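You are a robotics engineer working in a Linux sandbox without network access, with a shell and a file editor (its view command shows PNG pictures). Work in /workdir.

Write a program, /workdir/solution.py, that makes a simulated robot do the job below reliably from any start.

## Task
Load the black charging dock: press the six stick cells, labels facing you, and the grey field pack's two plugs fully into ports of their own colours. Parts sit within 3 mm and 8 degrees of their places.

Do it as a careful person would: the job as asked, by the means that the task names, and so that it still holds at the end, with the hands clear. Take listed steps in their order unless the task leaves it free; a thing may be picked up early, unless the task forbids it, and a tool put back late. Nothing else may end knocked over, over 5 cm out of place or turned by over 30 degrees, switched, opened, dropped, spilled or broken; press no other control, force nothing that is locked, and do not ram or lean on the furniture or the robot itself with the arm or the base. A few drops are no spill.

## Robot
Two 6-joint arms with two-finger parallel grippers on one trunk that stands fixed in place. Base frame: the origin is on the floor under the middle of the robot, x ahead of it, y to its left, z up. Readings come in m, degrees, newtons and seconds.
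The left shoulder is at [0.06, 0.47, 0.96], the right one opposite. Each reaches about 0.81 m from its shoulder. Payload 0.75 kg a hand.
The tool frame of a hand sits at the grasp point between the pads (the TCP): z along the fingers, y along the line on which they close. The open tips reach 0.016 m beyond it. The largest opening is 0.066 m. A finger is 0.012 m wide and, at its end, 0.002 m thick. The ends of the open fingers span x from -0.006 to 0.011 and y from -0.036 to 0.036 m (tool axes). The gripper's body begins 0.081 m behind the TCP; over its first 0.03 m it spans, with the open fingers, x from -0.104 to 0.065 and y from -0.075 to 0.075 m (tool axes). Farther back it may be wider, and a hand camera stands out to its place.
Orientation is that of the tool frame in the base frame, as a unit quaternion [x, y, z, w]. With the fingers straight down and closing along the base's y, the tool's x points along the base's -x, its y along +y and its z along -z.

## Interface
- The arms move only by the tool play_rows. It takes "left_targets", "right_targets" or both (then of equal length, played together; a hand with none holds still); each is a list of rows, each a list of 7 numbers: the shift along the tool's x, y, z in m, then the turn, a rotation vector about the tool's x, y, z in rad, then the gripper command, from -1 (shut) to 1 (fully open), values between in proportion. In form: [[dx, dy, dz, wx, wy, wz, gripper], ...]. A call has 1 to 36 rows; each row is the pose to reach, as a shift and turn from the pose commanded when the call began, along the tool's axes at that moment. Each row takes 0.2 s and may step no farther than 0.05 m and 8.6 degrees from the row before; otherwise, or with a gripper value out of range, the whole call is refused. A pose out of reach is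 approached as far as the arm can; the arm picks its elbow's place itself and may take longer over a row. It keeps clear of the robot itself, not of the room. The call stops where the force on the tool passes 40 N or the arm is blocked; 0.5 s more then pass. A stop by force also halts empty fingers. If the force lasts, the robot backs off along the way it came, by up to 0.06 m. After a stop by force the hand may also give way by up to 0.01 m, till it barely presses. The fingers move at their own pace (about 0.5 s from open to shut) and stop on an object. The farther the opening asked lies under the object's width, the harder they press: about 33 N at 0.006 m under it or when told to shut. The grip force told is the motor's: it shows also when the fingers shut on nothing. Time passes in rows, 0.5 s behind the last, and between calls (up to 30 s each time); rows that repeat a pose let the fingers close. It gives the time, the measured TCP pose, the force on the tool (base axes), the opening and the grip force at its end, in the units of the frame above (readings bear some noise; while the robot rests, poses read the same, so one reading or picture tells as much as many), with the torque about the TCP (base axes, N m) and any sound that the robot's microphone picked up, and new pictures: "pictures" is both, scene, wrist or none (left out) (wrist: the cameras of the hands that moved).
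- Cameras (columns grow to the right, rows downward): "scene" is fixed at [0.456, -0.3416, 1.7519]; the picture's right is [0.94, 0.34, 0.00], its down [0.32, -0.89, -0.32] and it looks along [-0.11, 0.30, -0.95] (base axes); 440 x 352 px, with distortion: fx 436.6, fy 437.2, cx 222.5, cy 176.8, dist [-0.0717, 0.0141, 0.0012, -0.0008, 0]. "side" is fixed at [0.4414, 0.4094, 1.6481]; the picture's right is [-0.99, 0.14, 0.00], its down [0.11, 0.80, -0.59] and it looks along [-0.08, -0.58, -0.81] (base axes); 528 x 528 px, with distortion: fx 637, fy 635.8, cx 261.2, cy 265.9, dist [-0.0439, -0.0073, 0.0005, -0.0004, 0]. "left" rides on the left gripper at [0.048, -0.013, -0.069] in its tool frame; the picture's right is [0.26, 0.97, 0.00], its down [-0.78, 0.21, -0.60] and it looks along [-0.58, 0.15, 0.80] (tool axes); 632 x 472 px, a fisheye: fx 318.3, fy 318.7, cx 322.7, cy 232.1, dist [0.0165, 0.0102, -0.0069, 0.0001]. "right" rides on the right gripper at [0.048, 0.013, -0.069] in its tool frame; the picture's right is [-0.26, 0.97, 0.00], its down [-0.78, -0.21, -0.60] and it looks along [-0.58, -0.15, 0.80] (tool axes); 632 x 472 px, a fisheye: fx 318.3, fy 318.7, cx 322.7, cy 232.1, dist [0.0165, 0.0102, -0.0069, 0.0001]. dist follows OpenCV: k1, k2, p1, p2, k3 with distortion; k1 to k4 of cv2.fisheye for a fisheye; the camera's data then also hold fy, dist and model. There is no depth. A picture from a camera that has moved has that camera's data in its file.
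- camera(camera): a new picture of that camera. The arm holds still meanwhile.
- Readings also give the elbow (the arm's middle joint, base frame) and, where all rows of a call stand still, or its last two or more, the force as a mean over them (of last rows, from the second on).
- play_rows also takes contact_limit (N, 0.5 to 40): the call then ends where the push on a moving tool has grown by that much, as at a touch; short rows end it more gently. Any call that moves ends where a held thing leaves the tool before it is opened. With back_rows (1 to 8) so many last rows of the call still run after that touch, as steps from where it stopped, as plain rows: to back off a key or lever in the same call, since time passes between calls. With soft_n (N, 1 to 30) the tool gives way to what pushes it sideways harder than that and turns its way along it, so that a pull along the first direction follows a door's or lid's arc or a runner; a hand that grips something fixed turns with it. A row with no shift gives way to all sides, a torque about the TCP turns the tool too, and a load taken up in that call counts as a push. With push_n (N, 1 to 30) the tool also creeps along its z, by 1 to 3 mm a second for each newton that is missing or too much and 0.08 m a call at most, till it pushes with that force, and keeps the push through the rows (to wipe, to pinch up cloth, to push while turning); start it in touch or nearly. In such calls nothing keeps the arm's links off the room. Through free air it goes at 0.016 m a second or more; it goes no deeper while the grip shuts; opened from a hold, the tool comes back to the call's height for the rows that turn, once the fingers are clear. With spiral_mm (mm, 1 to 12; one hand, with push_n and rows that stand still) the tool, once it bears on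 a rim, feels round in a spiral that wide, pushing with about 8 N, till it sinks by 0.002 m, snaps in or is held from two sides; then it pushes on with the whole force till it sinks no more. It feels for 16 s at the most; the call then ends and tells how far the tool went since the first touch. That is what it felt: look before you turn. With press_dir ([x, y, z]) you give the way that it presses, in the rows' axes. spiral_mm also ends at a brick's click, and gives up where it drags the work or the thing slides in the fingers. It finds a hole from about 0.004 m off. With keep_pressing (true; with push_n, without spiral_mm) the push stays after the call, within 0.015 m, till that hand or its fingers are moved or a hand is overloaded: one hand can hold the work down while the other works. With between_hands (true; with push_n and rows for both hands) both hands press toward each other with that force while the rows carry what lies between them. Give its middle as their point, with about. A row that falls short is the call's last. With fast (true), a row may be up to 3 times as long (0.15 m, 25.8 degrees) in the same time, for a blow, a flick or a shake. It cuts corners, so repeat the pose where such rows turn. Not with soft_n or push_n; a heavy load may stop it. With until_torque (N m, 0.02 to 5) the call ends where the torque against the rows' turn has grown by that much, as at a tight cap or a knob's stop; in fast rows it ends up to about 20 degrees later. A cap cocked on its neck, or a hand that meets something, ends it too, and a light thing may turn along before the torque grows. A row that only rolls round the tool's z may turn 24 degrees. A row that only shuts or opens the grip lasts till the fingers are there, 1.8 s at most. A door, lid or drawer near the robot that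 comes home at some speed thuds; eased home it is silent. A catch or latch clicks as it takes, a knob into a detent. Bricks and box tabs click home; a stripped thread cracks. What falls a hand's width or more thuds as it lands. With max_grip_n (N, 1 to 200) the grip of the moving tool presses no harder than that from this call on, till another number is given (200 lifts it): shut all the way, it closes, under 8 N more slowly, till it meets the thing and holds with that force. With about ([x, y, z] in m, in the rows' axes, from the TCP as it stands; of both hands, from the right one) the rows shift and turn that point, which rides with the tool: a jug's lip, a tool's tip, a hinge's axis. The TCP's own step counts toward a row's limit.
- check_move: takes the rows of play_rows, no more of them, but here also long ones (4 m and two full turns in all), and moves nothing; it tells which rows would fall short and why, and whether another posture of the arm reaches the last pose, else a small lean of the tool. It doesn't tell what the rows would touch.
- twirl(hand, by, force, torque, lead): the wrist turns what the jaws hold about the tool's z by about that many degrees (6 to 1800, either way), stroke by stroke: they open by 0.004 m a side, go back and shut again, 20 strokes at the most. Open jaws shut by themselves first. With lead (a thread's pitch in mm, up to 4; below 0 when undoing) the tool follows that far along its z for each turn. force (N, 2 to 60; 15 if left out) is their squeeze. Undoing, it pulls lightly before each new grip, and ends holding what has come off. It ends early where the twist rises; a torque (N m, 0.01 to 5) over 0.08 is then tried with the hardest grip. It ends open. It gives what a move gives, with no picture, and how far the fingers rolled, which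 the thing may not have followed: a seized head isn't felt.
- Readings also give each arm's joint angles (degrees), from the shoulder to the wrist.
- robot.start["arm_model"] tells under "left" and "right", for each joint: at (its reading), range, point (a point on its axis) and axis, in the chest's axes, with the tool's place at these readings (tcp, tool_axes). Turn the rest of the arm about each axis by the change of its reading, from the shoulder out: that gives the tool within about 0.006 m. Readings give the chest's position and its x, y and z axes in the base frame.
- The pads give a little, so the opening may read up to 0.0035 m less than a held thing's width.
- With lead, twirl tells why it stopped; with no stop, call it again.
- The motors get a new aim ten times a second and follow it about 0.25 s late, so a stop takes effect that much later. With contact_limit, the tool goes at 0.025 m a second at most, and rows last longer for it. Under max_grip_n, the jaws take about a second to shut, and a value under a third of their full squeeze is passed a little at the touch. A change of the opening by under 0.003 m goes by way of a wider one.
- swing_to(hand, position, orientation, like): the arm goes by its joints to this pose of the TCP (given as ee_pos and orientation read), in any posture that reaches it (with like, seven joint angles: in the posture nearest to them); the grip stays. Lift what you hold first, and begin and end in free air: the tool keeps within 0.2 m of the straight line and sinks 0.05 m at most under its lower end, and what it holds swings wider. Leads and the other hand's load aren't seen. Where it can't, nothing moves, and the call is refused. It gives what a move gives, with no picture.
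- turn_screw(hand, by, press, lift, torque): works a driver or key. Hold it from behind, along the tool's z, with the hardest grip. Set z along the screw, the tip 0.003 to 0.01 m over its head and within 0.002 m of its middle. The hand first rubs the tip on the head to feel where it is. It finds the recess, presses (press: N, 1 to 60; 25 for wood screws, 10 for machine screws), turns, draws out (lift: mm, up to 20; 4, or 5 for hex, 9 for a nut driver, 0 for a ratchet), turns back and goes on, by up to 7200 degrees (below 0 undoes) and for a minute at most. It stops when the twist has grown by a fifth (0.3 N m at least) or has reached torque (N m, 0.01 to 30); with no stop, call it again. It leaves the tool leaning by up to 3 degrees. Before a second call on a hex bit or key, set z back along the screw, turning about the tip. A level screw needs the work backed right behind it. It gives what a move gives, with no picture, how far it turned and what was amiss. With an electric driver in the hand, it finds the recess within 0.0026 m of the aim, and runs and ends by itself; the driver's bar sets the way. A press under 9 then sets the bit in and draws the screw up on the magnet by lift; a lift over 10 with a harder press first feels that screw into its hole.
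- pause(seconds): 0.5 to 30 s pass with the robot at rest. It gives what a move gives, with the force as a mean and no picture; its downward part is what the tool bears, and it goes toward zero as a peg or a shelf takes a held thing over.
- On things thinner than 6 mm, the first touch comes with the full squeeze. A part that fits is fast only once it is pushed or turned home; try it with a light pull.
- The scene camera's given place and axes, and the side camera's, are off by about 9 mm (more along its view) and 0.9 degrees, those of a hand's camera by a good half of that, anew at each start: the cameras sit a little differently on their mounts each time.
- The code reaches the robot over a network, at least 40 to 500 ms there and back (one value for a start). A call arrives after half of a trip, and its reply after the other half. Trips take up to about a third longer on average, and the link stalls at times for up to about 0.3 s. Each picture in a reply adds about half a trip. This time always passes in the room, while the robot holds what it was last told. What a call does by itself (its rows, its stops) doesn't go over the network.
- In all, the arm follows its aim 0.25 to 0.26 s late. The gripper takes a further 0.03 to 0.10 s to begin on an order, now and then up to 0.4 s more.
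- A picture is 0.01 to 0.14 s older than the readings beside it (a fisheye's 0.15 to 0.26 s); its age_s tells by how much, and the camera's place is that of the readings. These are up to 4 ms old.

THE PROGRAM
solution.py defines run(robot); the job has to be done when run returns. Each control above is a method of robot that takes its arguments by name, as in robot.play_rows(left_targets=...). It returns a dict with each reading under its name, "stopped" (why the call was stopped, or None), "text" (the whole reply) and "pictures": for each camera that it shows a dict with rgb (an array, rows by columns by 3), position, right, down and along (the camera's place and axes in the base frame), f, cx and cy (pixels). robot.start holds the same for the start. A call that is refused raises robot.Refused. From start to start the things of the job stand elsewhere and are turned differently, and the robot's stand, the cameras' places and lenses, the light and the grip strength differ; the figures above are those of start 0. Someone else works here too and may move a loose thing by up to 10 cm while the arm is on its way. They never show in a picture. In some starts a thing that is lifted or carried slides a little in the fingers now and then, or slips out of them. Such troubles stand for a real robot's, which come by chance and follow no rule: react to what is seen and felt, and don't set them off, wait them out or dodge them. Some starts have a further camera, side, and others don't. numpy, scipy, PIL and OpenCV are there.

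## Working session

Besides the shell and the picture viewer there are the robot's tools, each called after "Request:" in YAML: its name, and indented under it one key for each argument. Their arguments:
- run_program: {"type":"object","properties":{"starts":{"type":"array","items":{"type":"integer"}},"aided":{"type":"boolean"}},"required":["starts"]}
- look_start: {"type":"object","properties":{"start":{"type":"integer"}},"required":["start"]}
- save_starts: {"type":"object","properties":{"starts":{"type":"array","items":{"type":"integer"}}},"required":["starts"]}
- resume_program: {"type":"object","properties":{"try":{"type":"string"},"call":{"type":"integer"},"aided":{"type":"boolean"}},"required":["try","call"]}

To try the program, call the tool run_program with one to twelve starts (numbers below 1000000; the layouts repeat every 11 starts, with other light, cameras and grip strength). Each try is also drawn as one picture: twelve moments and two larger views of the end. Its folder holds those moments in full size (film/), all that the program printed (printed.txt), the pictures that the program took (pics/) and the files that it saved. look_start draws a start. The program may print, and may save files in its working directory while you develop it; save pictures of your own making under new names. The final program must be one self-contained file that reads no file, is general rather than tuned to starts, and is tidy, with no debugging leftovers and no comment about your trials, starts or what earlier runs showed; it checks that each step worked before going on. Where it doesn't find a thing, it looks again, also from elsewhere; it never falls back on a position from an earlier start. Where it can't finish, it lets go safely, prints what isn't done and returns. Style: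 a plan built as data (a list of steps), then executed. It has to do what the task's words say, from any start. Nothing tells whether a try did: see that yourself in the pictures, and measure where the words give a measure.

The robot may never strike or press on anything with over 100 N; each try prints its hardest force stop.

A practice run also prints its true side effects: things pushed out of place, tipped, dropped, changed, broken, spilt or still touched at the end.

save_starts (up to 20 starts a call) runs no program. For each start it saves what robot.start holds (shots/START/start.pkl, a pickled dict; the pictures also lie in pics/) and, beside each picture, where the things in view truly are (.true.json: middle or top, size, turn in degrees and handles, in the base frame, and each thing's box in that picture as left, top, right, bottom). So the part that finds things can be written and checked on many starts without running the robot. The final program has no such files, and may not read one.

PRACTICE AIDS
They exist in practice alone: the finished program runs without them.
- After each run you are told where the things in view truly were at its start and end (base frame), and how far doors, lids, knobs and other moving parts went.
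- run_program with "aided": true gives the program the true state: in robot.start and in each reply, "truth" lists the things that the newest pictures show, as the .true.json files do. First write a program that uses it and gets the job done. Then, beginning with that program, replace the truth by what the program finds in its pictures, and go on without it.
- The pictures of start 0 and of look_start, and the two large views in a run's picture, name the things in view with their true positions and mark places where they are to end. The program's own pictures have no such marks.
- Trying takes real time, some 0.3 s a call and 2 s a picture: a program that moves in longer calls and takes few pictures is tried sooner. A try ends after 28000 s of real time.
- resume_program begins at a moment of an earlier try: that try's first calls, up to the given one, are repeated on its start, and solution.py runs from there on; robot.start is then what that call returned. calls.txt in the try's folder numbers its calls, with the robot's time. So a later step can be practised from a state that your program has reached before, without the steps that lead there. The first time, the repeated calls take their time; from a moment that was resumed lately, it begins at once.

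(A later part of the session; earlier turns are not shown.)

Request:
run_program:
  starts: [65,66,69,77,80,70]
  aided: true

```text
start 65: the program ran to its end; ended at 3306 s after 858 calls; force stops 0; side effects: none; picture: runs/019_start65/film.png
truly, at the start (base frame, m): stick cell middle [0.435, -0.094, 0.906], turned 90.0 degrees; stick cell middle [0.435, -0.03, 0.906], turned -90.0 degrees; stick cell middle [0.435, -0.126, 0.906], turned -90.0 degrees; stick cell middle [0.435, -0.19, 0.906], turned -90.0 degrees; stick cell middle [0.435, -0.062, 0.906], turned 0.0 degrees; stick cell middle [0.435, -0.158, 0.906], turned 0.0 degrees; field pack plug middle [0.474, 0.065, 0.883], turned 26.0 degrees; balance plug middle [0.474, 0.098, 0.879], turned 0.0 degrees; spinner middle [0.51, -0.395, 0.998], turned -90.0 degrees; cracked airscrew middle [0.51, -0.395, 0.971], turned -65.0 degrees; balance lead middle [0.448, 0.104, 0.888]; field pack lead middle [0.467, 0.064, 0.896]; field pack middle [0.564, 0.13, 0.882], turned -160.0 degrees; new airscrew middle [0.5, -0.53, 0.89], turned 0.0 degrees; speed controller board middle [0.69, -0.21, 0.882], turned -90.0 degrees; brass wool ball middle [0.67, -0.39, 0.888], turned -90.0 degrees
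truly, at the end (base frame, m): stick cell middle [0.571, -0.056, 0.92], turned -88.0 degrees; stick cell middle [0.572, -0.08, 0.92], turned -89.0 degrees; stick cell middle [0.571, -0.176, 0.92], turned -91.0 degrees; stick cell middle [0.571, -0.152, 0.92], turned -89.0 degrees; stick cell middle [0.572, -0.128, 0.92], turned -90.0 degrees; stick cell middle [0.572, -0.105, 0.92], turned -89.0 degrees; field pack plug middle [0.395, 0.128, 0.878], turned -80.0 degrees; balance plug middle [0.444, 0.145, 0.874], turned 25.0 degrees; field pack lead middle [0.428, 0.116, 0.896]; balance lead middle [0.424, 0.11, 0.879]; field pack middle [0.531, 0.123, 0.882], turned -166.0 degrees; white battery plug middle [0.657, 0.21, 0.872], turned 179.0 degrees; white battery minus lead middle [0.659, 0.283, 0.872]; white battery plus lead middle [0.666, 0.283, 0.872]; blue battery plug middle [0.71, 0.16, 0.872], turned 1.0 degrees; blue battery plus lead middle [0.703, 0.087, 0.872]
truly, parts that move: rear left motor turns from 0 (shut) to 360 (open) degrees: -0 at the start, -0 to -0 on the way, -0 at the end; pitch stick turns from 0 (shut) to 27 (open) degrees: -0 at the start, -0 to -0 on the way, -0 at the end
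Setback: the yellow plug lies badly in the hand.
Setback: the yellow plug has moved out of reach.
Setback: the yellow plug has moved out of reach.
Setback: the yellow plug has moved out of reach.
Setback: the yellow plug has moved out of reach.
Setback: the yellow plug has moved out of reach.
Could not dock the plugs: dev time cap.
Could not dock the plugs: dev time cap.
Could not clear the hands: dev time cap.
Could not clear the hands: dev time cap.
Not docked: yellow plug, white plug.
calls 858 views 223 cpu 991 MB 793

start 66: the program ran to its end; ended at 3314 s after 1009 calls; force stops 0; side effects: none; picture: runs/019_start66/film.png
truly, at the start (base frame, m): stick cell middle [0.435, -0.094, 0.906], turned 90.0 degrees; stick cell middle [0.435, -0.03, 0.906], turned -90.0 degrees; stick cell middle [0.435, -0.126, 0.906], turned -90.0 degrees; stick cell middle [0.435, -0.19, 0.906], turned -90.0 degrees; stick cell middle [0.435, -0.062, 0.906], turned 0.0 degrees; stick cell middle [0.435, -0.158, 0.906], turned 0.0 degrees; field pack plug middle [0.474, 0.064, 0.882], turned -28.0 degrees; balance plug middle [0.473, 0.097, 0.879], turned -31.0 degrees; balance lead middle [0.447, 0.116, 0.888]; field pack lead middle [0.488, 0.078, 0.897]; spinner middle [0.51, -0.395, 0.998], turned -90.0 degrees; cracked airscrew middle [0.51, -0.395, 0.971], turned -65.0 degrees; field pack middle [0.564, 0.13, 0.882], turned -170.0 degrees; nut driver middle [0.655, -0.08, 0.877], turned 180.0 degrees
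truly, at the end (base frame, m): stick cell middle [0.572, -0.056, 0.92], turned -89.0 degrees; stick cell middle [0.572, -0.08, 0.92], turned -88.0 degrees; stick cell middle [0.571, -0.176, 0.92], turned -90.0 degrees; stick cell middle [0.571, -0.152, 0.92], turned -89.0 degrees; stick cell middle [0.572, -0.128, 0.92], turned -89.0 degrees; stick cell middle [0.571, -0.105, 0.92], turned -89.0 degrees; field pack plug middle [0.39, 0.116, 0.873], turned 135.0 degrees; balance plug middle [0.463, 0.097, 0.874], turned -24.0 degrees; spinner middle [0.51, -0.395, 0.998], turned -90.0 degrees; cracked airscrew middle [0.51, -0.395, 0.971], turned -65.0 degrees; new airscrew middle [0.5, -0.53, 0.89], turned 0.0 degrees; scrap tray middle [0.505, -0.627, 0.88], turned -90.0 degrees; field pack lead middle [0.43, 0.11, 0.884]; balance lead middle [0.45, 0.113, 0.882]
truly, parts that move: rear left motor turns from 0 (shut) to 360 (open) degrees: -0 at the start, -0 to -0 on the way, -0 at the end; pitch stick turns from 0 (shut) to 27 (open) degrees: -0 at the start, -0 to -0 on the way, -0 at the end; tape measure hook slides from 0 (shut) to 50 (open) mm: -0 at the start, -0 to -0 on the way, -0 at the end
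Setback: the yellow plug found no way into the wide spare slot.
Setback: the yellow plug lies badly in the hand.
Setback: the yellow plug lies badly in the hand.
The white plug was not found.
Could not dock the plugs: dev time cap.
Could not dock the plugs: dev time cap.
Could not clear the hands: dev time cap.
Could not clear the hands: dev time cap.
Not docked: yellow plug, white plug.
calls 1009 views 217 cpu 802 MB 767

start 69: the program ran to its end; ended at 1474 s after 582 calls; force stops 0; side effects: none; picture: runs/019_start69/film.png
truly, at the start (base frame, m): stick cell middle [0.435, -0.144, 0.906], turned 90.0 degrees; stick cell middle [0.435, -0.08, 0.906], turned -90.0 degrees; stick cell middle [0.435, -0.176, 0.906], turned -90.0 degrees; stick cell middle [0.435, -0.24, 0.906], turned -90.0 degrees; stick cell middle [0.435, -0.112, 0.906], turned 0.0 degrees; stick cell middle [0.435, -0.208, 0.906], turned 0.0 degrees; field pack plug middle [0.474, 0.014, 0.882], turned -12.0 degrees; balance plug middle [0.476, 0.048, 0.879], turned -175.0 degrees; rear left propeller nut middle [0.399, 0.67, 0.908], turned -90.0 degrees; rear left propeller middle [0.41, 0.675, 0.901], turned -90.0 degrees; plywood strip middle [0.553, 0.566, 0.877], turned -117.0 degrees; rear left motor middle [0.399, 0.67, 0.889], turned to -0.0 degrees (shut 0.0, open 360.0); tape measure middle [0.605, 0.504, 0.881], turned -114.0 degrees; tape measure hook middle [0.617, 0.484, 0.881], slid to -0.0 (shut 0.0, open 0.05); drone antenna middle [0.504, 0.74, 0.94], turned -135.0 degrees; drone battery socket middle [0.496, 0.711, 0.889], turned to -0.0 degrees (shut 0.0, open 25.0)
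truly, at the end (base frame, m): stick cell middle [0.572, -0.106, 0.92], turned -88.0 degrees; stick cell middle [0.571, -0.13, 0.92], turned -89.0 degrees; stick cell middle [0.571, -0.226, 0.92], turned -90.0 degrees; stick cell middle [0.571, -0.202, 0.92], turned -89.0 degrees; stick cell middle [0.571, -0.178, 0.92], turned -89.0 degrees; stick cell middle [0.571, -0.154, 0.92], turned -88.0 degrees; field pack plug middle [0.571, -0.076, 0.908], turned -88.0 degrees; balance plug middle [0.571, -0.046, 0.898], turned 90.0 degrees; spinner middle [0.51, -0.445, 0.998], turned -90.0 degrees; cracked airscrew middle [0.51, -0.445, 0.971], turned -65.0 degrees; rear left propeller middle [0.41, 0.675, 0.901], turned -90.0 degrees; new airscrew middle [0.5, -0.58, 0.89], turned 0.0 degrees; rear left motor middle [0.399, 0.67, 0.889], turned to -0.0 degrees (shut 0.0, open 360.0); plywood strip middle [0.553, 0.566, 0.877], turned -117.0 degrees; tape measure middle [0.605, 0.504, 0.881], turned -114.0 degrees; tape measure hook middle [0.617, 0.484, 0.881], slid to -0.0 (shut 0.0, open 0.05)
truly, parts that move: rear left motor turns from 0 (shut) to 360 (open) degrees: -0 at the start, -0 to -0 on the way, -0 at the end; tape measure hook slides from 0 (shut) to 50 (open) mm: -0 at the start, -0 to -0 on the way, -0 at the end; drone battery socket turns from 0 (shut) to 25 (open) degrees: -0 at the start, -0 to -0 on the way, -0 at the end; pitch stick turns from 0 (shut) to 27 (open) degrees: -0 at the start, -0 to -0 on the way, -0 at the end
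All cells and plugs are docked.
calls 582 views 116 cpu 192 MB 462

start 77: the program ran to its end; ended at 1950 s after 666 calls; force stops 0; side effects: none; picture: runs/019_start77/film.png
truly, at the start (base frame, m): stick cell middle [0.435, -0.094, 0.906], turned 90.0 degrees; stick cell middle [0.435, -0.03, 0.906], turned -90.0 degrees; stick cell middle [0.435, -0.126, 0.906], turned -90.0 degrees; stick cell middle [0.435, -0.19, 0.906], turned -90.0 degrees; stick cell middle [0.435, -0.062, 0.906], turned 0.0 degrees; stick cell middle [0.435, -0.158, 0.906], turned 0.0 degrees; field pack plug middle [0.474, 0.064, 0.882], turned -28.0 degrees; balance plug middle [0.473, 0.097, 0.879], turned -31.0 degrees; balance lead middle [0.447, 0.116, 0.888]; spinner middle [0.51, -0.395, 0.998], turned -90.0 degrees; field pack lead middle [0.488, 0.078, 0.897]; cracked airscrew middle [0.51, -0.395, 0.971], turned -65.0 degrees; field pack middle [0.564, 0.13, 0.882], turned -170.0 degrees; new airscrew middle [0.5, -0.53, 0.89], turned 0.0 degrees; nut driver middle [0.655, -0.08, 0.877], turned 180.0 degrees
truly, at the end (base frame, m): stick cell middle [0.571, -0.055, 0.92], turned -90.0 degrees; stick cell middle [0.572, -0.08, 0.92], turned -89.0 degrees; stick cell middle [0.571, -0.176, 0.92], turned -90.0 degrees; stick cell middle [0.572, -0.152, 0.92], turned -90.0 degrees; stick cell middle [0.572, -0.128, 0.92], turned -90.0 degrees; stick cell middle [0.572, -0.105, 0.92], turned -89.0 degrees; field pack plug middle [0.571, -0.026, 0.908], turned -90.0 degrees; balance plug middle [0.571, 0.003, 0.898], turned 89.0 degrees; spinner middle [0.51, -0.395, 0.998], turned -90.0 degrees; cracked airscrew middle [0.51, -0.395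, 0.971], turned -65.0 degrees; new airscrew middle [0.5, -0.53, 0.89], turned 0.0 degrees; scrap tray middle [0.505, -0.627, 0.88], turned -90.0 degrees; plywood strip middle [0.553, 0.616, 0.877], turned -117.0 degrees; tape measure middle [0.605, 0.554, 0.881], turned -114.0 degrees
truly, parts that move: rear left motor turns from 0 (shut) to 360 (open) degrees: -0 at the start, -0 to -0 on the way, -0 at the end; pitch stick turns from 0 (shut) to 27 (open) degrees: -0 at the start, -0 to -0 on the way, -0 at the end; tape measure hook slides from 0 (shut) to 50 (open) mm: -0 at the start, -0 to -0 on the way, -0 at the end
All cells and plugs are docked.
calls 666 views 137 cpu 287 MB 494

start 80: the program ran to its end; ended at 3076 s after 1084 calls; force stops 1, the hardest at 174 N; side effects: none; picture: runs/019_start80/film.png
truly, at the start (base frame, m): stick cell middle [0.435, -0.144, 0.906], turned 90.0 degrees; stick cell middle [0.435, -0.08, 0.906], turned -90.0 degrees; stick cell middle [0.435, -0.176, 0.906], turned -90.0 degrees; stick cell middle [0.435, -0.24, 0.906], turned -90.0 degrees; stick cell middle [0.435, -0.112, 0.906], turned 0.0 degrees; stick cell middle [0.435, -0.208, 0.906], turned 0.0 degrees; field pack plug middle [0.474, 0.014, 0.882], turned -12.0 degrees; balance plug middle [0.476, 0.048, 0.879], turned -175.0 degrees; spinner middle [0.51, -0.445, 0.998], turned -90.0 degrees; cracked airscrew middle [0.51, -0.445, 0.971], turned -65.0 degrees; balance lead middle [0.458, 0.078, 0.891]; field pack lead middle [0.486, 0.032, 0.897]; new airscrew middle [0.5, -0.58, 0.89], turned 0.0 degrees; field pack middle [0.565, 0.08, 0.882], turned -177.0 degrees; brass wool ball middle [0.67, -0.44, 0.888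], turned -90.0 degrees; speed controller board middle [0.69, -0.26, 0.882], turned -90.0 degrees
truly, at the end (base frame, m): stick cell middle [0.571, -0.202, 0.92], turned -89.0 degrees; stick cell middle [0.571, -0.226, 0.92], turned -91.0 degrees; stick cell middle [0.571, -0.154, 0.92], turned -89.0 degrees; stick cell middle [0.572, -0.178, 0.92], turned -88.0 degrees; stick cell middle [0.571, -0.106, 0.92], turned -88.0 degrees; stick cell middle [0.572, -0.13, 0.92], turned -90.0 degrees; field pack plug middle [0.571, -0.076, 0.908], turned -88.0 degrees; balance plug middle [0.57, -0.046, 0.899], turned -90.0 degrees; spinner middle [0.51, -0.445, 0.998], turned -90.0 degrees; cracked airscrew middle [0.51, -0.445, 0.971], turned -65.0 degrees; rear left propeller middle [0.41, 0.675, 0.901], turned -90.0 degrees; new airscrew middle [0.5, -0.58, 0.89], turned 0.0 degrees; rear left motor middle [0.398, 0.67, 0.889], turned to -0.0 degrees (shut 0.0, open 360.0); plywood strip middle [0.552, 0.567, 0.877], turned -117.0 degrees; tape measure middle [0.604, 0.504, 0.881], turned -114.0 degrees; tape measure hook middle [0.617, 0.484, 0.881], slid to -0.0 (shut 0.0, open 0.05)
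truly, parts that move: rear left motor turns from 0 (shut) to 360 (open) degrees: -0 at the start, -0 to -0 on the way, -0 at the end; tape measure hook slides from 0 (shut) to 50 (open) mm: -0 at the start, -0 to -0 on the way, -0 at the end; pitch stick turns from 0 (shut) to 27 (open) degrees: -0 at the start, -0 to -0 on the way, -0 at the end; roll gimbal turns from 0 (shut) to 25 (open) degrees: 0 at the start, 0 to 0 on the way, 0 at the end
Setback: the red cell found no way into slot 2.
Setback: the red cell found no way into slot 2.
Setback: the blue cell is not where it was.
All cells and plugs are docked.
calls 1084 views 214 cpu 573 MB 747

start 70: the program ran to its end; ended at 1562 s after 569 calls; force stops 0; side effects: none; picture: runs/019_start70/film.png
truly, at the start (base frame, m): stick cell middle [0.385, -0.044, 0.906], turned 90.0 degrees; stick cell middle [0.385, 0.02, 0.906], turned -90.0 degrees; stick cell middle [0.385, -0.076, 0.906], turned -90.0 degrees; stick cell middle [0.385, -0.14, 0.906], turned -90.0 degrees; stick cell middle [0.385, -0.012, 0.906], turned 0.0 degrees; stick cell middle [0.385, -0.108, 0.906], turned 0.0 degrees; field pack plug middle [0.425, 0.114, 0.883], turned -75.0 degrees; balance plug middle [0.423, 0.147, 0.879], turned -143.0 degrees; balance lead middle [0.404, 0.169, 0.89]; field pack lead middle [0.436, 0.116, 0.893]; spinner middle [0.46, -0.345, 0.998], turned -90.0 degrees; cracked airscrew middle [0.46, -0.345, 0.971], turned -65.0 degrees; field pack middle [0.515, 0.18, 0.882], turned -164.0 degrees; nut driver middle [0.605, -0.03, 0.877], turned 180.0 degrees; new airscrew middle [0.45, -0.48, 0.89], turned 0.0 degrees; speed controller board middle [0.64, -0.16, 0.882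], turned -90.0 degrees
truly, at the end (base frame, m): stick cell middle [0.521, -0.102, 0.92], turned -90.0 degrees; stick cell middle [0.522, -0.03, 0.92], turned -89.0 degrees; stick cell middle [0.521, -0.126, 0.92], turned -91.0 degrees; stick cell middle [0.521, -0.078, 0.92], turned -89.0 degrees; stick cell middle [0.521, -0.007, 0.92], turned -90.0 degrees; stick cell middle [0.522, -0.054, 0.92], turned -89.0 degrees; field pack plug middle [0.522, 0.024, 0.908], turned -89.0 degrees; balance plug middle [0.521, 0.054, 0.897], turned -90.0 degrees; spinner middle [0.46, -0.345, 0.998], turned -90.0 degrees; cracked airscrew middle [0.46, -0.345, 0.971], turned -65.0 degrees; new airscrew middle [0.45, -0.48, 0.89], turned 0.0 degrees; scrap tray middle [0.455, -0.577, 0.88], turned -90.0 degrees; white battery minus lead middle [0.609, 0.333, 0.872]; white battery plus lead middle [0.616, 0.333, 0.872]; brass wool ball middle [0.62, -0.34, 0.888], turned -90.0 degrees; field pack middle [0.527, 0.162, 0.882], turned -145.0 degrees
truly, parts that move: tape measure hook slides from 0 (shut) to 50 (open) mm: -0 at the start, -0 to -0 on the way, -0 at the end; pitch stick turns from 0 (shut) to 27 (open) degrees: -0 at the start, -0 to -0 on the way, -0 at the end; roll gimbal turns from 0 (shut) to 25 (open) degrees: 0 at the start, 0 to 0 on the way, 0 at the end
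Setback: the fingers missed the white plug.
All cells and plugs are docked.
calls 569 views 114 cpu 236 MB 505
```

```bash
cd /workdir; grep -n -i 'force\b.*stop\|stopped' runs/019_start80/dev.txt | head; grep -n '^==\|^Setback' runs/019_start80/dev.txt | cut -c1-220 | head -80
```

```text
646:  !! c1031 play_rows stopped in row 4 (right hand): the force on the tool passed its limit at 174 N (the readings are from after the stop); the commanded pose is now the measured one ['stopped in row 4 (right hand): the force on the tool passed its limit at 174 N (the readings are from after the stop); the commanded pose is now the measured one']
70:==  red cell the red port 3 call 82 right side 0 tilt 45 7.0 10 hazard 0 t 338.8
91:==  blue cell the blue port 5 call 115 right side 0 tilt 40 7.0 10 hazard 0 t 421.5
110:==  red cell slot 2 call 147 right side 180 tilt 40 7.0 10 hazard 0 t 480.8
127:Setback: the red cell found no way into slot 2.
139:Setback: the red cell found no way into slot 2.
150:==  blue cell the blue port 1 call 261 right side 0 tilt 35 7.0 10 hazard 0 t 682.6
154:Setback: the blue cell is not where it was.
173:==  blue cell the blue port 4 call 287 right side 0 tilt 50 10.0 10 hazard 0.0 t 812.8
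193:==  red cell slot 2 call 321 right side 270 tilt 40 7.0 10 hazard 0.0 t 917.8
210:==  red cell the red port 2 call 352 right side 0 tilt 40 10.0 10 hazard 0.0 t 973.5
230:==  red cell the red port 6 call 386 right side 0 tilt 45 10.0 10 hazard 0 t 1034.6
253:==  blue cell the blue port 1 call 423 right side 90 tilt 30 7.0 10 hazard 0 t 1096.0
320:==  yellow plug the wide spare slot call 509 right side 0 tilt 30 10.0 10 hazard 0.0 t 1349.8
373:==  yellow plug the yellow port call 598 right side 0 tilt 55 10.0 10 hazard 0.0 t 1585.6
448:==  white plug pull call 709 left side 0 tilt 68 8.0 16 hazard 0.0 t 2018.3
475:==  white plug the table call 758 left side 0 tilt 110 13.6 10 hazard 0.51 t 2239.5
507:==  white plug the table call 813 left side 180 tilt 90 12.3 10 hazard 0.03 t 2471.4
526:==  white plug the narrow spare slot call 856 left side 180 tilt 55 15.0 10 hazard 0.6 t 2648.4
640:==  white plug the white port call 1021 right side 180 tilt 55 10.0 24 hazard 0.11 t 2945.8
```

```bash
cd /workdir; cat src/s2_shapes.py src/s3_arm.py
```

```text
# ---------------------------------------------------------------- shapes of the things

DECK = 23.3                     # height of the dock's and of the rack's top
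PORT_PITCH, SLOT_PITCH = 24.0, 32.0
POWER_Y, BALANCE_Y = 150.0, 180.0
SOCKET_HEIGHT = 8.0
SLOT_FLOOR = 4.0
DOCK = block((-31.8, -15.3, 0), (19.2, 194.6, DECK))
SOCKET = block((-4.2, POWER_Y - 8, DECK), (4.2, POWER_Y + 8, DECK + SOCKET_HEIGHT))
RACK = block((-16, -18, 0), (16, 245.5, DECK))
CELL = block((-3.3, -5.8, 0), (3.3, 5.8, 68))
POWER_PLUG = block((-4, -7.8, 0), (4, 7.8, 28))
BALANCE_PLUG = block((-3.8, -7.3, 0), (3.8, 7.3, 22))
BALANCE_NOSE = 6.8
PACK = block((-22, -68, 0), (22, 68, 28))


def footprint(box):
    (x0, y0, _), (x1, y1, _) = box.low, box.high
    return np.array([(x1, y0, 0), (x1, y1, 0), (x0, y1, 0), (x0, y0, 0)])


def dock_edges():
    found = [prism(footprint(DOCK), DECK, -LIGHT, 9, 7, ('top', 'bottom')),
             prism(outline(8.3, 15.8, DECK, 0, 2.55) + (POWER_Y - 0.2) * Y, 8.1, YELLOW, 4, 1.2)]
    ports = [(i * PORT_PITCH, (16.4, 19.3), (4.7, 7.9)) for i in range(6)] + [(BALANCE_Y, (16.6, 19.8), (4.6, 10.7))]
    for y, pad, hole in ports:
        found += [marking(outline(*pad, DECK) + y * Y, Z, VIVID, 4, 3.3),
                  marking(outline(*hole, DECK) + y * Y, Z, -VIVID, 4, 1.7)]
    return np.vstack(found)


def rack_edges():
    return np.vstack([prism(footprint(RACK), DECK, WOOD, 9, 4, ('top', 'bottom')),
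                      marking(outline(6.9, 14.1, DECK) + 196 * Y, Z, -LIGHT, 4, 1.7),
                      marking(outline(4.5, 10.5, DECK) + 230 * Y, Z, -LIGHT, 4, 1.7)])


def cell_edges(colour):
    label = [(-3.4, 4.525, 29.6), (-3.4, -4.525, 29.6), (-3.4, -4.525, 61.5), (-3.4, 4.525, 61.5)]
    tip, collar, body = outline(4, 7), outline(6.5, 11.5, 7), outline(6.8, 11.4, 14.5, 1.3)
    return np.vstack([marking(label, -X, GREEN, 2, 1.2),
                      seam(collar + 7.5 * Z, -HUE[colour], 1.5),
                      prism(body, 53.5, ANY, 3, 1.5, ('sides', 'top')),
                      prism(collar, 7.5, -LIGHT, 1.5, 1.2, ('sides', 'bottom')),
                      prism(tip, 5, ANY, 1.5, 1.0, ('sides', 'bottom'))])


def lead_edges(radius, z, tone):
    return prism(outline(2 * radius, 2 * radius, z, 0.6 * radius), 4.5, tone, 1.2, 1.0, ('sides',))


def power_plug_edges():
    nose, body, cap = outline(6.1, 13.6, 0, 0, 1.6), outline(8, 15.5, 7.5, 0, 2.2), outline(7.2, 14.2, 21.1, 0.6)
    return np.vstack([prism(nose, 6.5, YELLOW, 1.2, 0.8, ('sides', 'bottom')),
                      prism(body, 13.6, YELLOW, 1.5, 1.0, ('sides',)),
                      seam(outline(7.2, 14.2, 21.1), YELLOW, 2),
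                      prism(cap, 6.3, -LIGHT, 2.5, 1.2, ('sides', 'top')),
                      lead_edges(1.7, 30.4, -LIGHT)])


def balance_plug_edges():
    nose, body = outline(3.8, 10), outline(7.6, 14.6, BALANCE_NOSE)
    return np.vstack([prism(nose, 4.8, ANY, 1.2, 0.8, ('sides', 'bottom')),
                      prism(body, 15, ANY, 1.8, 1.2, creases=True),
                      lead_edges(0.95, 21.8, HUE['red'])])


def pack_edges():
    case, label = outline(42.2, 134.2), outline(33.6, 80.2, 27)
    return np.vstack([prism(case, 27, ANY, 6, 3), marking(label, Z, -LIGHT, 6, 2)])


# A shape has its edges, its box, the grasps that suit it as (height of the pinch, its depth along
# the fingers, tilts, cost), and probes along its axis as (tint, weight, heights), the first a sure one.
Shape = namedtuple('Shape', 'edges box pinches probes')
LYING = (55, 62, 70, 90, 110)
SHAPES = {colour: Shape(cell_edges(colour), CELL, [(50, 7, range(30, 61, 5), 0), (60, 10, (35, 40, 45, 50), 0.7), (58, 15.5, LYING, 1.5)],
                        [(colour, 1, (22, 18, 26, 64)), (colour, 0.4, (35, 45, 55)), (colour, -1, (9, 75)), ('dark', 1, (10,))])
          for colour in HUE}
SHAPES['yellow'] = Shape(power_plug_edges(), POWER_PLUG, [(18, 10, range(0, 56, 5), 0), (18, 15, (35, 45) + LYING, 1.5)],
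                         [('yellow', 1, (12, 3, 7, 17)), ('dark', 1, (23, 26, 31)), ('yellow', -0.7, (-6, 26)), ('red', -1, (26, 32))])
SHAPES['white'] = Shape(balance_plug_edges(), BALANCE_PLUG, [(17, 10, range(0, 56, 5), 0), (17, 15, (35, 45) + LYING, 1.5)],
                        [('rosy', 1, (23, 25, 28)), ('white', 1, (19, 17, 13, 9)), ('rosy', -1, (20, 18)), ('white', -0.5, (-8,))])

# A site on the dock, the rack or the table takes parts of the named kinds at the listed turns.
# A part's nose is over its rim at the height clear above the seat, and can only pass the height
# catch if it is in the hole.  On the table a part lies flat, with its nose toward heading.
Site = namedtuple('Site', 'name on place takes turns clear catch heading', defaults=(0, 0, None))
PLUG_SITES = [Site('the yellow port', 'dock', (0, POWER_Y - 0.2, DECK + 1.8), ('yellow',), (0,), 6.3, 6.3),
              Site('the white port', 'dock', (0, BALANCE_Y, DECK - 6.1), ('white',), (0, 180), 6.1, 6.1),
              Site('the wide spare slot', 'rack', (0, 196, DECK - 5.3), ('yellow',), (0, 180), 5.3, 5.3),
              Site('the narrow spare slot', 'rack', (0, 230, DECK - 5.7), ('white',), (0, 180), 5.7, 5.7)]
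TABLE_SITES = ([Site('the table', 'table', (x, y, 6.5), tuple(HUE), (0, 180), heading=heading)
                for x in (-185, -76) for y, heading in ((110, 90), (40, -90))]
               + [Site('the table', 'table', (*place, 6.5), (kind,), (0, 180), heading=heading)
                  for kind, place in (('yellow', (-185, 262)), ('white', (-175, 320))) for heading in (-90, -135, 180)])


def dock_probes():
    ports = [i * PORT_PITCH for i in range(6)]
    return ([((x, y, DECK), 'coloured', 1.0) for x in (-5.5, 5.5) for y in ports]
            + [((x, y, DECK), 'bright', -0.4) for x in (-29, 15) for y in range(0, 181, 30)]
            + [((0, y, DECK), 'coloured', -1.0) for y in (-24, 138, BALANCE_Y)]
            + [((x, BALANCE_Y, DECK), 'bright', 1.0) for x in (-5.5, 5.5)]
            + [((0, POWER_Y, DECK + 8), 'yellow', 1.0)])


def rack_probes():
    return ([((0, i * SLOT_PITCH, z), 'coloured', 1.0) for i in range(6) for z in (27, 69)]
            + [((0, i * SLOT_PITCH, 69), 'coloured', -1.0) for i in (-1, 6)]
            + [((x, y, DECK), 'wood', 0.25) for x in (-12, 12) for y in range(-12, 241, 36)]
            + [((x, y, DECK), 'coloured', -0.2) for x in (-12, 12) for y in (208, 240)])


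def pack_probes():
    return ([((x, y, 28), 'dark', 1.0) for x in (-14, 0, 14) for y in (-38, 38)]
            + [((x, y, 28), 'dark', 0.5) for x in (-15, 15) for y in (-20, 0, 20)]
            + [((x, y, 28), 'yellow', 0.7) for x in (-6, 6) for y in range(-28, 29, 8)]
            + [((x, y, 28), tint, -0.5) for x in (-14, 0, 14) for y in (-62, -50, 50, 62) for tint in ('dark', 'wood', 'coloured')])


# The hand, in the tool's frame.  A finger is given by sections: z, least and greatest x, and
# the distances of its inner and outer side from the grip's face.
FINGER = np.array([(16, -1.2, 8.3, 0, 3), (-20, -13.7, 15.8, 3, 17.5), (-40, -20.6, 22, 5, 35), (-81, -30, 30, 5, 40)])
PALM = [block((-104, -75, -111), (65, 75, -81)), block((30, -30, -90), (65, 30, -52)), block((-70, -50, -240), (45, 50, -111))]
EYE = np.array([47.65, 0, -69.5])  # about where the camera is
PALM_POINTS = np.vstack([box.skin(step) for box, step in zip(PALM, (6.5, 6.5, 20))])


def finger_points(width, side, step):
    depths = span(FINGER[-1, 0], FINGER[0, 0], step)
    sections = np.array([np.interp(depths, FINGER[::-1, 0], FINGER[::-1, k]) for k in range(1, 5)]).T
    return np.vstack([block((x0, width / 2 + y0, z), (x1, width / 2 + y1, z)).skin(step if z > -30 else 2 * step)
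                      for z, (x0, x1, y0, y1) in zip(depths, sections)]) * (1, side, 1)


@functools.lru_cache(maxsize=None)
def hand_points(width):
    return np.vstack([PALM_POINTS] + [finger_points(width, side, 2.5) for side in (-1, 1)])


@functools.lru_cache(maxsize=None)
def hand_tree(width):
    return cKDTree(hand_points(width))


def finger_edges(width):
    found = []
    for side in (-1, 1):
        for a, b, outward in (((8.3, 0, 16), (-1.2, 0, 16), Z), ((-1.2, 0, 16), (-20.6, 5.1, -40), -X),
                              ((8.3, 3, 16), (15.8, 17.5, -20), X + 0.3 * Y)):
            a, b = (np.add((a, b), width / 2 * Y)) * (1, side, 1)
            found.append(edge(a, b, outward * (1, side, 1), -LIGHT, 2.5, 2, -Z, -Z, 0.0))
    return np.vstack(found)


def hand_camera(name):
    """The pose of a hand's camera in its tool's frame, as built."""
    s = 1 if name == 'left' else -1
    axes = [(0.256 * s, 0.9667, 0), (-0.776, 0.2056 * s, -0.5964), (-0.5765, 0.1527 * s, 0.8027)]
    return frame(nearest_rotation(np.array(axes).T), (47.65, -12.6 * s, -69.5))


# ---------------------------------------------------------------- the arms

class Linkage:
    """One arm's joints: waist, shoulder, elbow, forearm roll, wrist bend and wrist roll."""

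    LOW = np.radians([-170, -100, 17, -170, 10, -177])
    HIGH = np.radians([170, 67, 170, 170, 122, 177])

    def __init__(self, model, chest):
        points = (np.array(model['point'] + [model['tcp']]) + chest) * 1000
        self.shoulder, elbow, wrist, tcp = points[[1, 3, 5, 7]]
        self.upper, self.fore, self.hand = np.linalg.norm([elbow - self.shoulder, wrist - elbow, tcp - wrist], axis=1)
        ahead = unit((wrist - self.shoulder) * (1, 1, 0))
        rise = elbow - self.shoulder
        self.crook = np.arctan2(rise @ ahead, rise[2]) - np.radians(model['at'][1])

    def pose(self, q):
        waist, shoulder, elbow, roll, bend, turn = q
        pitches = np.array([shoulder + self.crook, shoulder + elbow])
        out, up = np.array([np.sin(pitches), np.cos(pitches)]) @ (self.upper, self.fore)
        pose = level(*self.shoulder, waist) @ twist((0, shoulder + elbow, 0, out, 0, up))
        return pose @ level(0, 0, 0, roll) @ twist((0, bend, 0, 0, 0, 0)) @ level(0, 0, self.hand, turn)

    def joints(self, pose):
        """The joint angles for a tool pose; out of reach, the elbow comes out straight."""
        x, y, up = carry(pose, (0, 0, -self.hand)) - self.shoulder
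        out, waist = np.hypot(x, y), np.arctan2(y, x)
        fold = np.arccos(np.clip((out ** 2 + up ** 2 - self.upper ** 2 - self.fore ** 2)
                                 / (2 * self.upper * self.fore), -1, 1))
        pitch = np.arctan2(out, up) - np.arctan2(self.fore * np.sin(fold), self.upper + self.fore * np.cos(fold))
        r = (level(0, 0, 0, waist) @ twist((0, pitch + fold, 0, 0, 0, 0)))[:3, :3].T @ pose[:3, :3]
        return np.array([waist, pitch - self.crook, fold + self.crook, np.arctan2(r[1, 2], r[0, 2]),
                         np.arccos(np.clip(r[2, 2], -1, 1)), np.arctan2(r[2, 1], -r[2, 0])])

    def slack(self, q):
        """Degrees to the nearest joint limit."""
        return np.degrees(np.minimum(q - self.LOW, self.HIGH - q).min())


class Calibration:
    """A Kalman filter for where the bench, the rack, the tools and their cameras truly are."""

    BENCH, RACK = slice(0, 4), slice(4, 8)
    OFFSETS = {'left': slice(8, 14), 'right': slice(26, 32)}
    PLAY = {'left': slice(14, 20), 'right': slice(32, 38)}
    MOUNT = {'left': slice(20, 26), 'right': slice(38, 44)}
    PLAY_SIZE = np.radians([0.1, 0.15, 0.15, 0.3, 0.3, 0.3])

    def __init__(self):
        arm = np.r_[np.radians([1.3, 1.3, 1.3, 2.3, 2.3, 2.3]), self.PLAY_SIZE, np.radians([0.6] * 3), [4.5] * 3]
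        self.state = np.zeros(44)
        self.covariance = np.diag(np.r_[14, 14, 16, 0.04, 4, 4, 0.3, 0.03, arm, arm] ** 2)

    def loosen(self, name, travel):
        """Forget the joints' play as an arm travels."""
        keep, part = np.ones(44), self.PLAY[name]
        keep[part] = 0.8 * np.exp(-travel / 0.5)
        self.state *= keep
        self.covariance *= np.outer(keep, keep)
        self.covariance[part, part] += np.diag((1 - keep[part] ** 2) * self.PLAY_SIZE ** 2)

    def expect(self, measure):
        """The mean of a function of the state and the root of its covariance."""
        mean, slopes = slopes_of(measure, self.state, np.linalg.cholesky(self.covariance))
        return mean, np.linalg.cholesky(slopes @ slopes.T)

    def absorb(self, measure, result):
        """Take over a fit whose prior came from expect."""
        root = np.linalg.cholesky(self.covariance)
        for _ in range(3):
            mean, slopes = slopes_of(measure, self.state, root)
            back = np.linalg.pinv(slopes)
            self.state = self.state + root @ back @ (result.state - mean)
        kept = root @ np.c_[np.eye(44) - back @ slopes, back @ result.spread]
        self.covariance = kept @ kept.T


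class Hand:
    """An arm with its gripper and camera; poses are true ones, in the bench frame."""

    # Reading minus command of a joint at rest is SAG, less DRAG times the way it last moved.
    SAG = np.radians([0.0, 1.3, 0.4, 0.25, 0.05, 0.0])
    DRAG = np.radians([0.12, 1.15, 0.2, 0.0, 0.05, 0.15])
    STIFFNESS = np.array([175e3, 135e3, 300e3, 40e3, 120e3, 5e3])       # N mm for a radian
    WIDEST = 66.0

    def __init__(self, robot, name, calibration):
        self.robot, self.name, self.calibration = robot, name, calibration
        self.linkage = Linkage(robot.start['arm_model'][name], np.array(robot.start['chest position']))
        self.built_camera = hand_camera(name)
        self.heard = False
        self.read(robot.start)
        self.aim, self.way, self.looked = self.q.copy(), np.zeros(6), self.q.copy()
        self.opening, self.part, self.pad, self.in_step = self.WIDEST, None, None, False

    def read(self, reply):
        turn = Rotation.from_quat(reply[self.name + '_orientation']).as_matrix()
        self.q = self.linkage.joints(frame(turn, np.array(reply[self.name + '_ee_pos']) * 1000))
        self.width = reply[self.name + '_width'] * 1000
        self.reply = reply
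        self.heard |= 'snap' in reply['text'] or 'click' in reply['text']

    def errors(self, state):
        return state[Calibration.OFFSETS[self.name]] + state[Calibration.PLAY[self.name]]

    def tool(self, q=None, state=None):
        state = self.calibration.state if state is None else state
        q = self.q if q is None else q
        return inverse(level(*state[Calibration.BENCH])) @ self.linkage.pose(q + self.errors(state))

    def mount(self, state=None):
        state = self.calibration.state if state is None else state
        return self.built_camera @ twist(state[Calibration.MOUNT[self.name]])

    def joints(self, pose):
        state = self.calibration.state
        return self.linkage.joints(level(*state[Calibration.BENCH]) @ pose) - self.errors(state)

    def slack(self, pose):
        """How far a pose is inside the arm's range, in degrees; negative if it is outside."""
        return self.linkage.slack(self.joints(pose))

    def raised(self, q, height):
        """These joint angles with the shoulder drawn back until the tool is that high."""
        q = q.copy()
        while self.tool(q)[2, 3] < height and q[1] > -1:
            q[1] -= 0.01
        return q

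    def straightened(self, path):
        """A path of joint angles, bent so that the tool keeps to the line between its ends."""
        path = path.copy()
        for q, goal in zip(path, np.linspace(*(self.tool(q)[:3, 3] for q in path[[0, -1]]), len(path))):
            for _ in range(3):
                here, slopes = slopes_of(lambda y: self.tool(y)[:3, 3], q, np.eye(6)[:, :3])
                q[:3] += np.clip(np.linalg.solve(slopes, goal - here), -0.3, 0.3)
        return path

    def levers(self, point):
        """How a point of the tool moves with each joint, and how far each is strained by a force there."""
        _, slopes = slopes_of(lambda q: carry(self.tool(q), point), self.q, np.eye(6))
        return slopes, (slopes / self.STIFFNESS).T

    def picture(self):
        view = View(self.robot.camera(camera=self.name)['pictures'][self.name])
        view.pose, view.q = self.tool() @ self.mount(), self.q
        return view

    def cover_fingers(self, view):
        for side in (-1, 1):
            view.cover(carry(inverse(self.mount()), finger_points(self.width, side, 12)))

    def swing(self, q):
        """Go by the joints, in free air; afterwards the commanded pose is known exactly."""
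        pose = self.linkage.pose(q)
        self.read(self.robot.swing_to(hand=self.name, position=(pose[:3, 3] / 1000).tolist(),
                                      orientation=Rotation.from_matrix(pose[:3, :3]).as_quat().tolist()))
        self.aim, self.in_step = q.copy(), not self.reply['stopped']

    def play(self, aims, pace=28.0, **options):
        """Command these joint angles in turn, at pace mm a row; False if the robot stopped."""
        path = [self.aim]
        for aim in aims:
            change = np.abs(aim - path[-1])
            travel = np.linalg.norm((self.linkage.pose(aim) - self.linkage.pose(path[-1]))[:3, 3])
            count = int(max(travel / pace, np.degrees(change.sum()) / 8, change[:3].sum() * 800 / 48)) + 1
            path += list(np.linspace(path[-1], aim, count + 1)[1:])
        grip = float(np.clip(2 * self.opening / self.WIDEST - 1, -1, 1))
        for first in range(1, len(path), 36):
            back = inverse(self.linkage.pose(self.aim))
            steps = [untwist(back @ self.linkage.pose(q)) for q in path[first:first + 36]]
            rows = [[*(step[3:] / 1000).tolist(), *step[:3].tolist(), grip] for step in steps]
            self.read(self.robot.play_rows(**{self.name + '_targets': rows}, **options))
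            self.aim = path[first + len(rows) - 1]
            if self.reply['stopped']:
                self.aim, self.in_step = self.q - self.SAG, False
                return False
        return True

    def go(self, goals, pace=28.0, **options):
        """Move through joint angles, taking up each joint's friction before it has to move."""
        aims, q = [], self.q
        for goal in goals:
            way = np.where(np.abs(goal - q) > np.radians(0.15), np.sign(goal - q), self.way)
            lag = self.SAG - way * self.DRAG
            if way[1] != self.way[1]:
                aims += [q - lag] * 2
            aims.append(goal - lag)
            q, self.way = goal, way
        return self.play(aims + aims[-1:], pace, **options)

    def glide(self, poses, pace=10.0, **options):
        """Move the tool along straight lines through these poses."""
        goals, start = [], self.tool()
        for pose in poses:
            change = untwist(inverse(start) @ pose)
            count = int(np.linalg.norm(change[3:]) / 15) + 1
            goals += [self.joints(start @ twist(change * k / count)) for k in range(1, count + 1)]
            start = pose
        return self.go(goals, pace, **options)

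    def steer(self, point, target, rounds=4):
        """Bend the wrist until a point of the tool will pass through target as the shoulder moves.

        The wrist trembles, so its lag is averaged.  Returns the shoulder's turn left to go.
        """
        lags, free = [], [1, 3, 4]
        for _ in range(rounds):
            lags.append(self.q - self.aim)
            change = np.zeros(6)
            for _ in range(2):
                here, slopes = slopes_of(lambda q: carry(self.tool(q), point),
                                         self.aim + np.mean(lags, 0) + change, 0.01 * np.eye(6)[:, free])
                change[free] += 0.01 * np.linalg.solve(slopes.T @ slopes + 0.01 * np.eye(3), slopes.T @ (target - here))
            self.play([self.aim + np.clip(change, -0.03, 0.03) * (0, 0, 0, 1, 1, 0)])
        return change[1]

    def grip(self, opening, **options):
        self.opening = opening
        self.play([self.aim] * 4, **options)

    def holds(self):
        """Whether something as thick as a part is between the fingers."""
        return self.part is not None and self.width > 4.5

    def load(self):
        """The pose of the held part."""
        return self.tool() @ self.mount() @ self.part.grasp

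    def nose(self):
        """Where the held part's nose is in the tool's frame."""
        return (self.mount() @ self.part.grasp)[:3, 3]

    def squared(self, grasp):
        """A grasp with the part's faces flat on the pads and midway between them."""
        held = self.mount() @ grasp
        pinch = carry(inverse(held), self.pad) * Z
        normal = max(*held[:3, :2].T, *-held[:3, :2].T, key=lambda axis: axis[1])
        turn = twist(np.r_[np.cross(normal, Y), 0, 0, 0])[:3, :3] @ held[:3, :3]
        return inverse(self.mount()) @ frame(turn, carry(held, pinch) * (1, 0, 1) - turn @ pinch)

    def carrying_to(self, pose):
        """The tool pose that brings the held part to a pose."""
        return pose @ inverse(self.mount() @ self.part.grasp)
```

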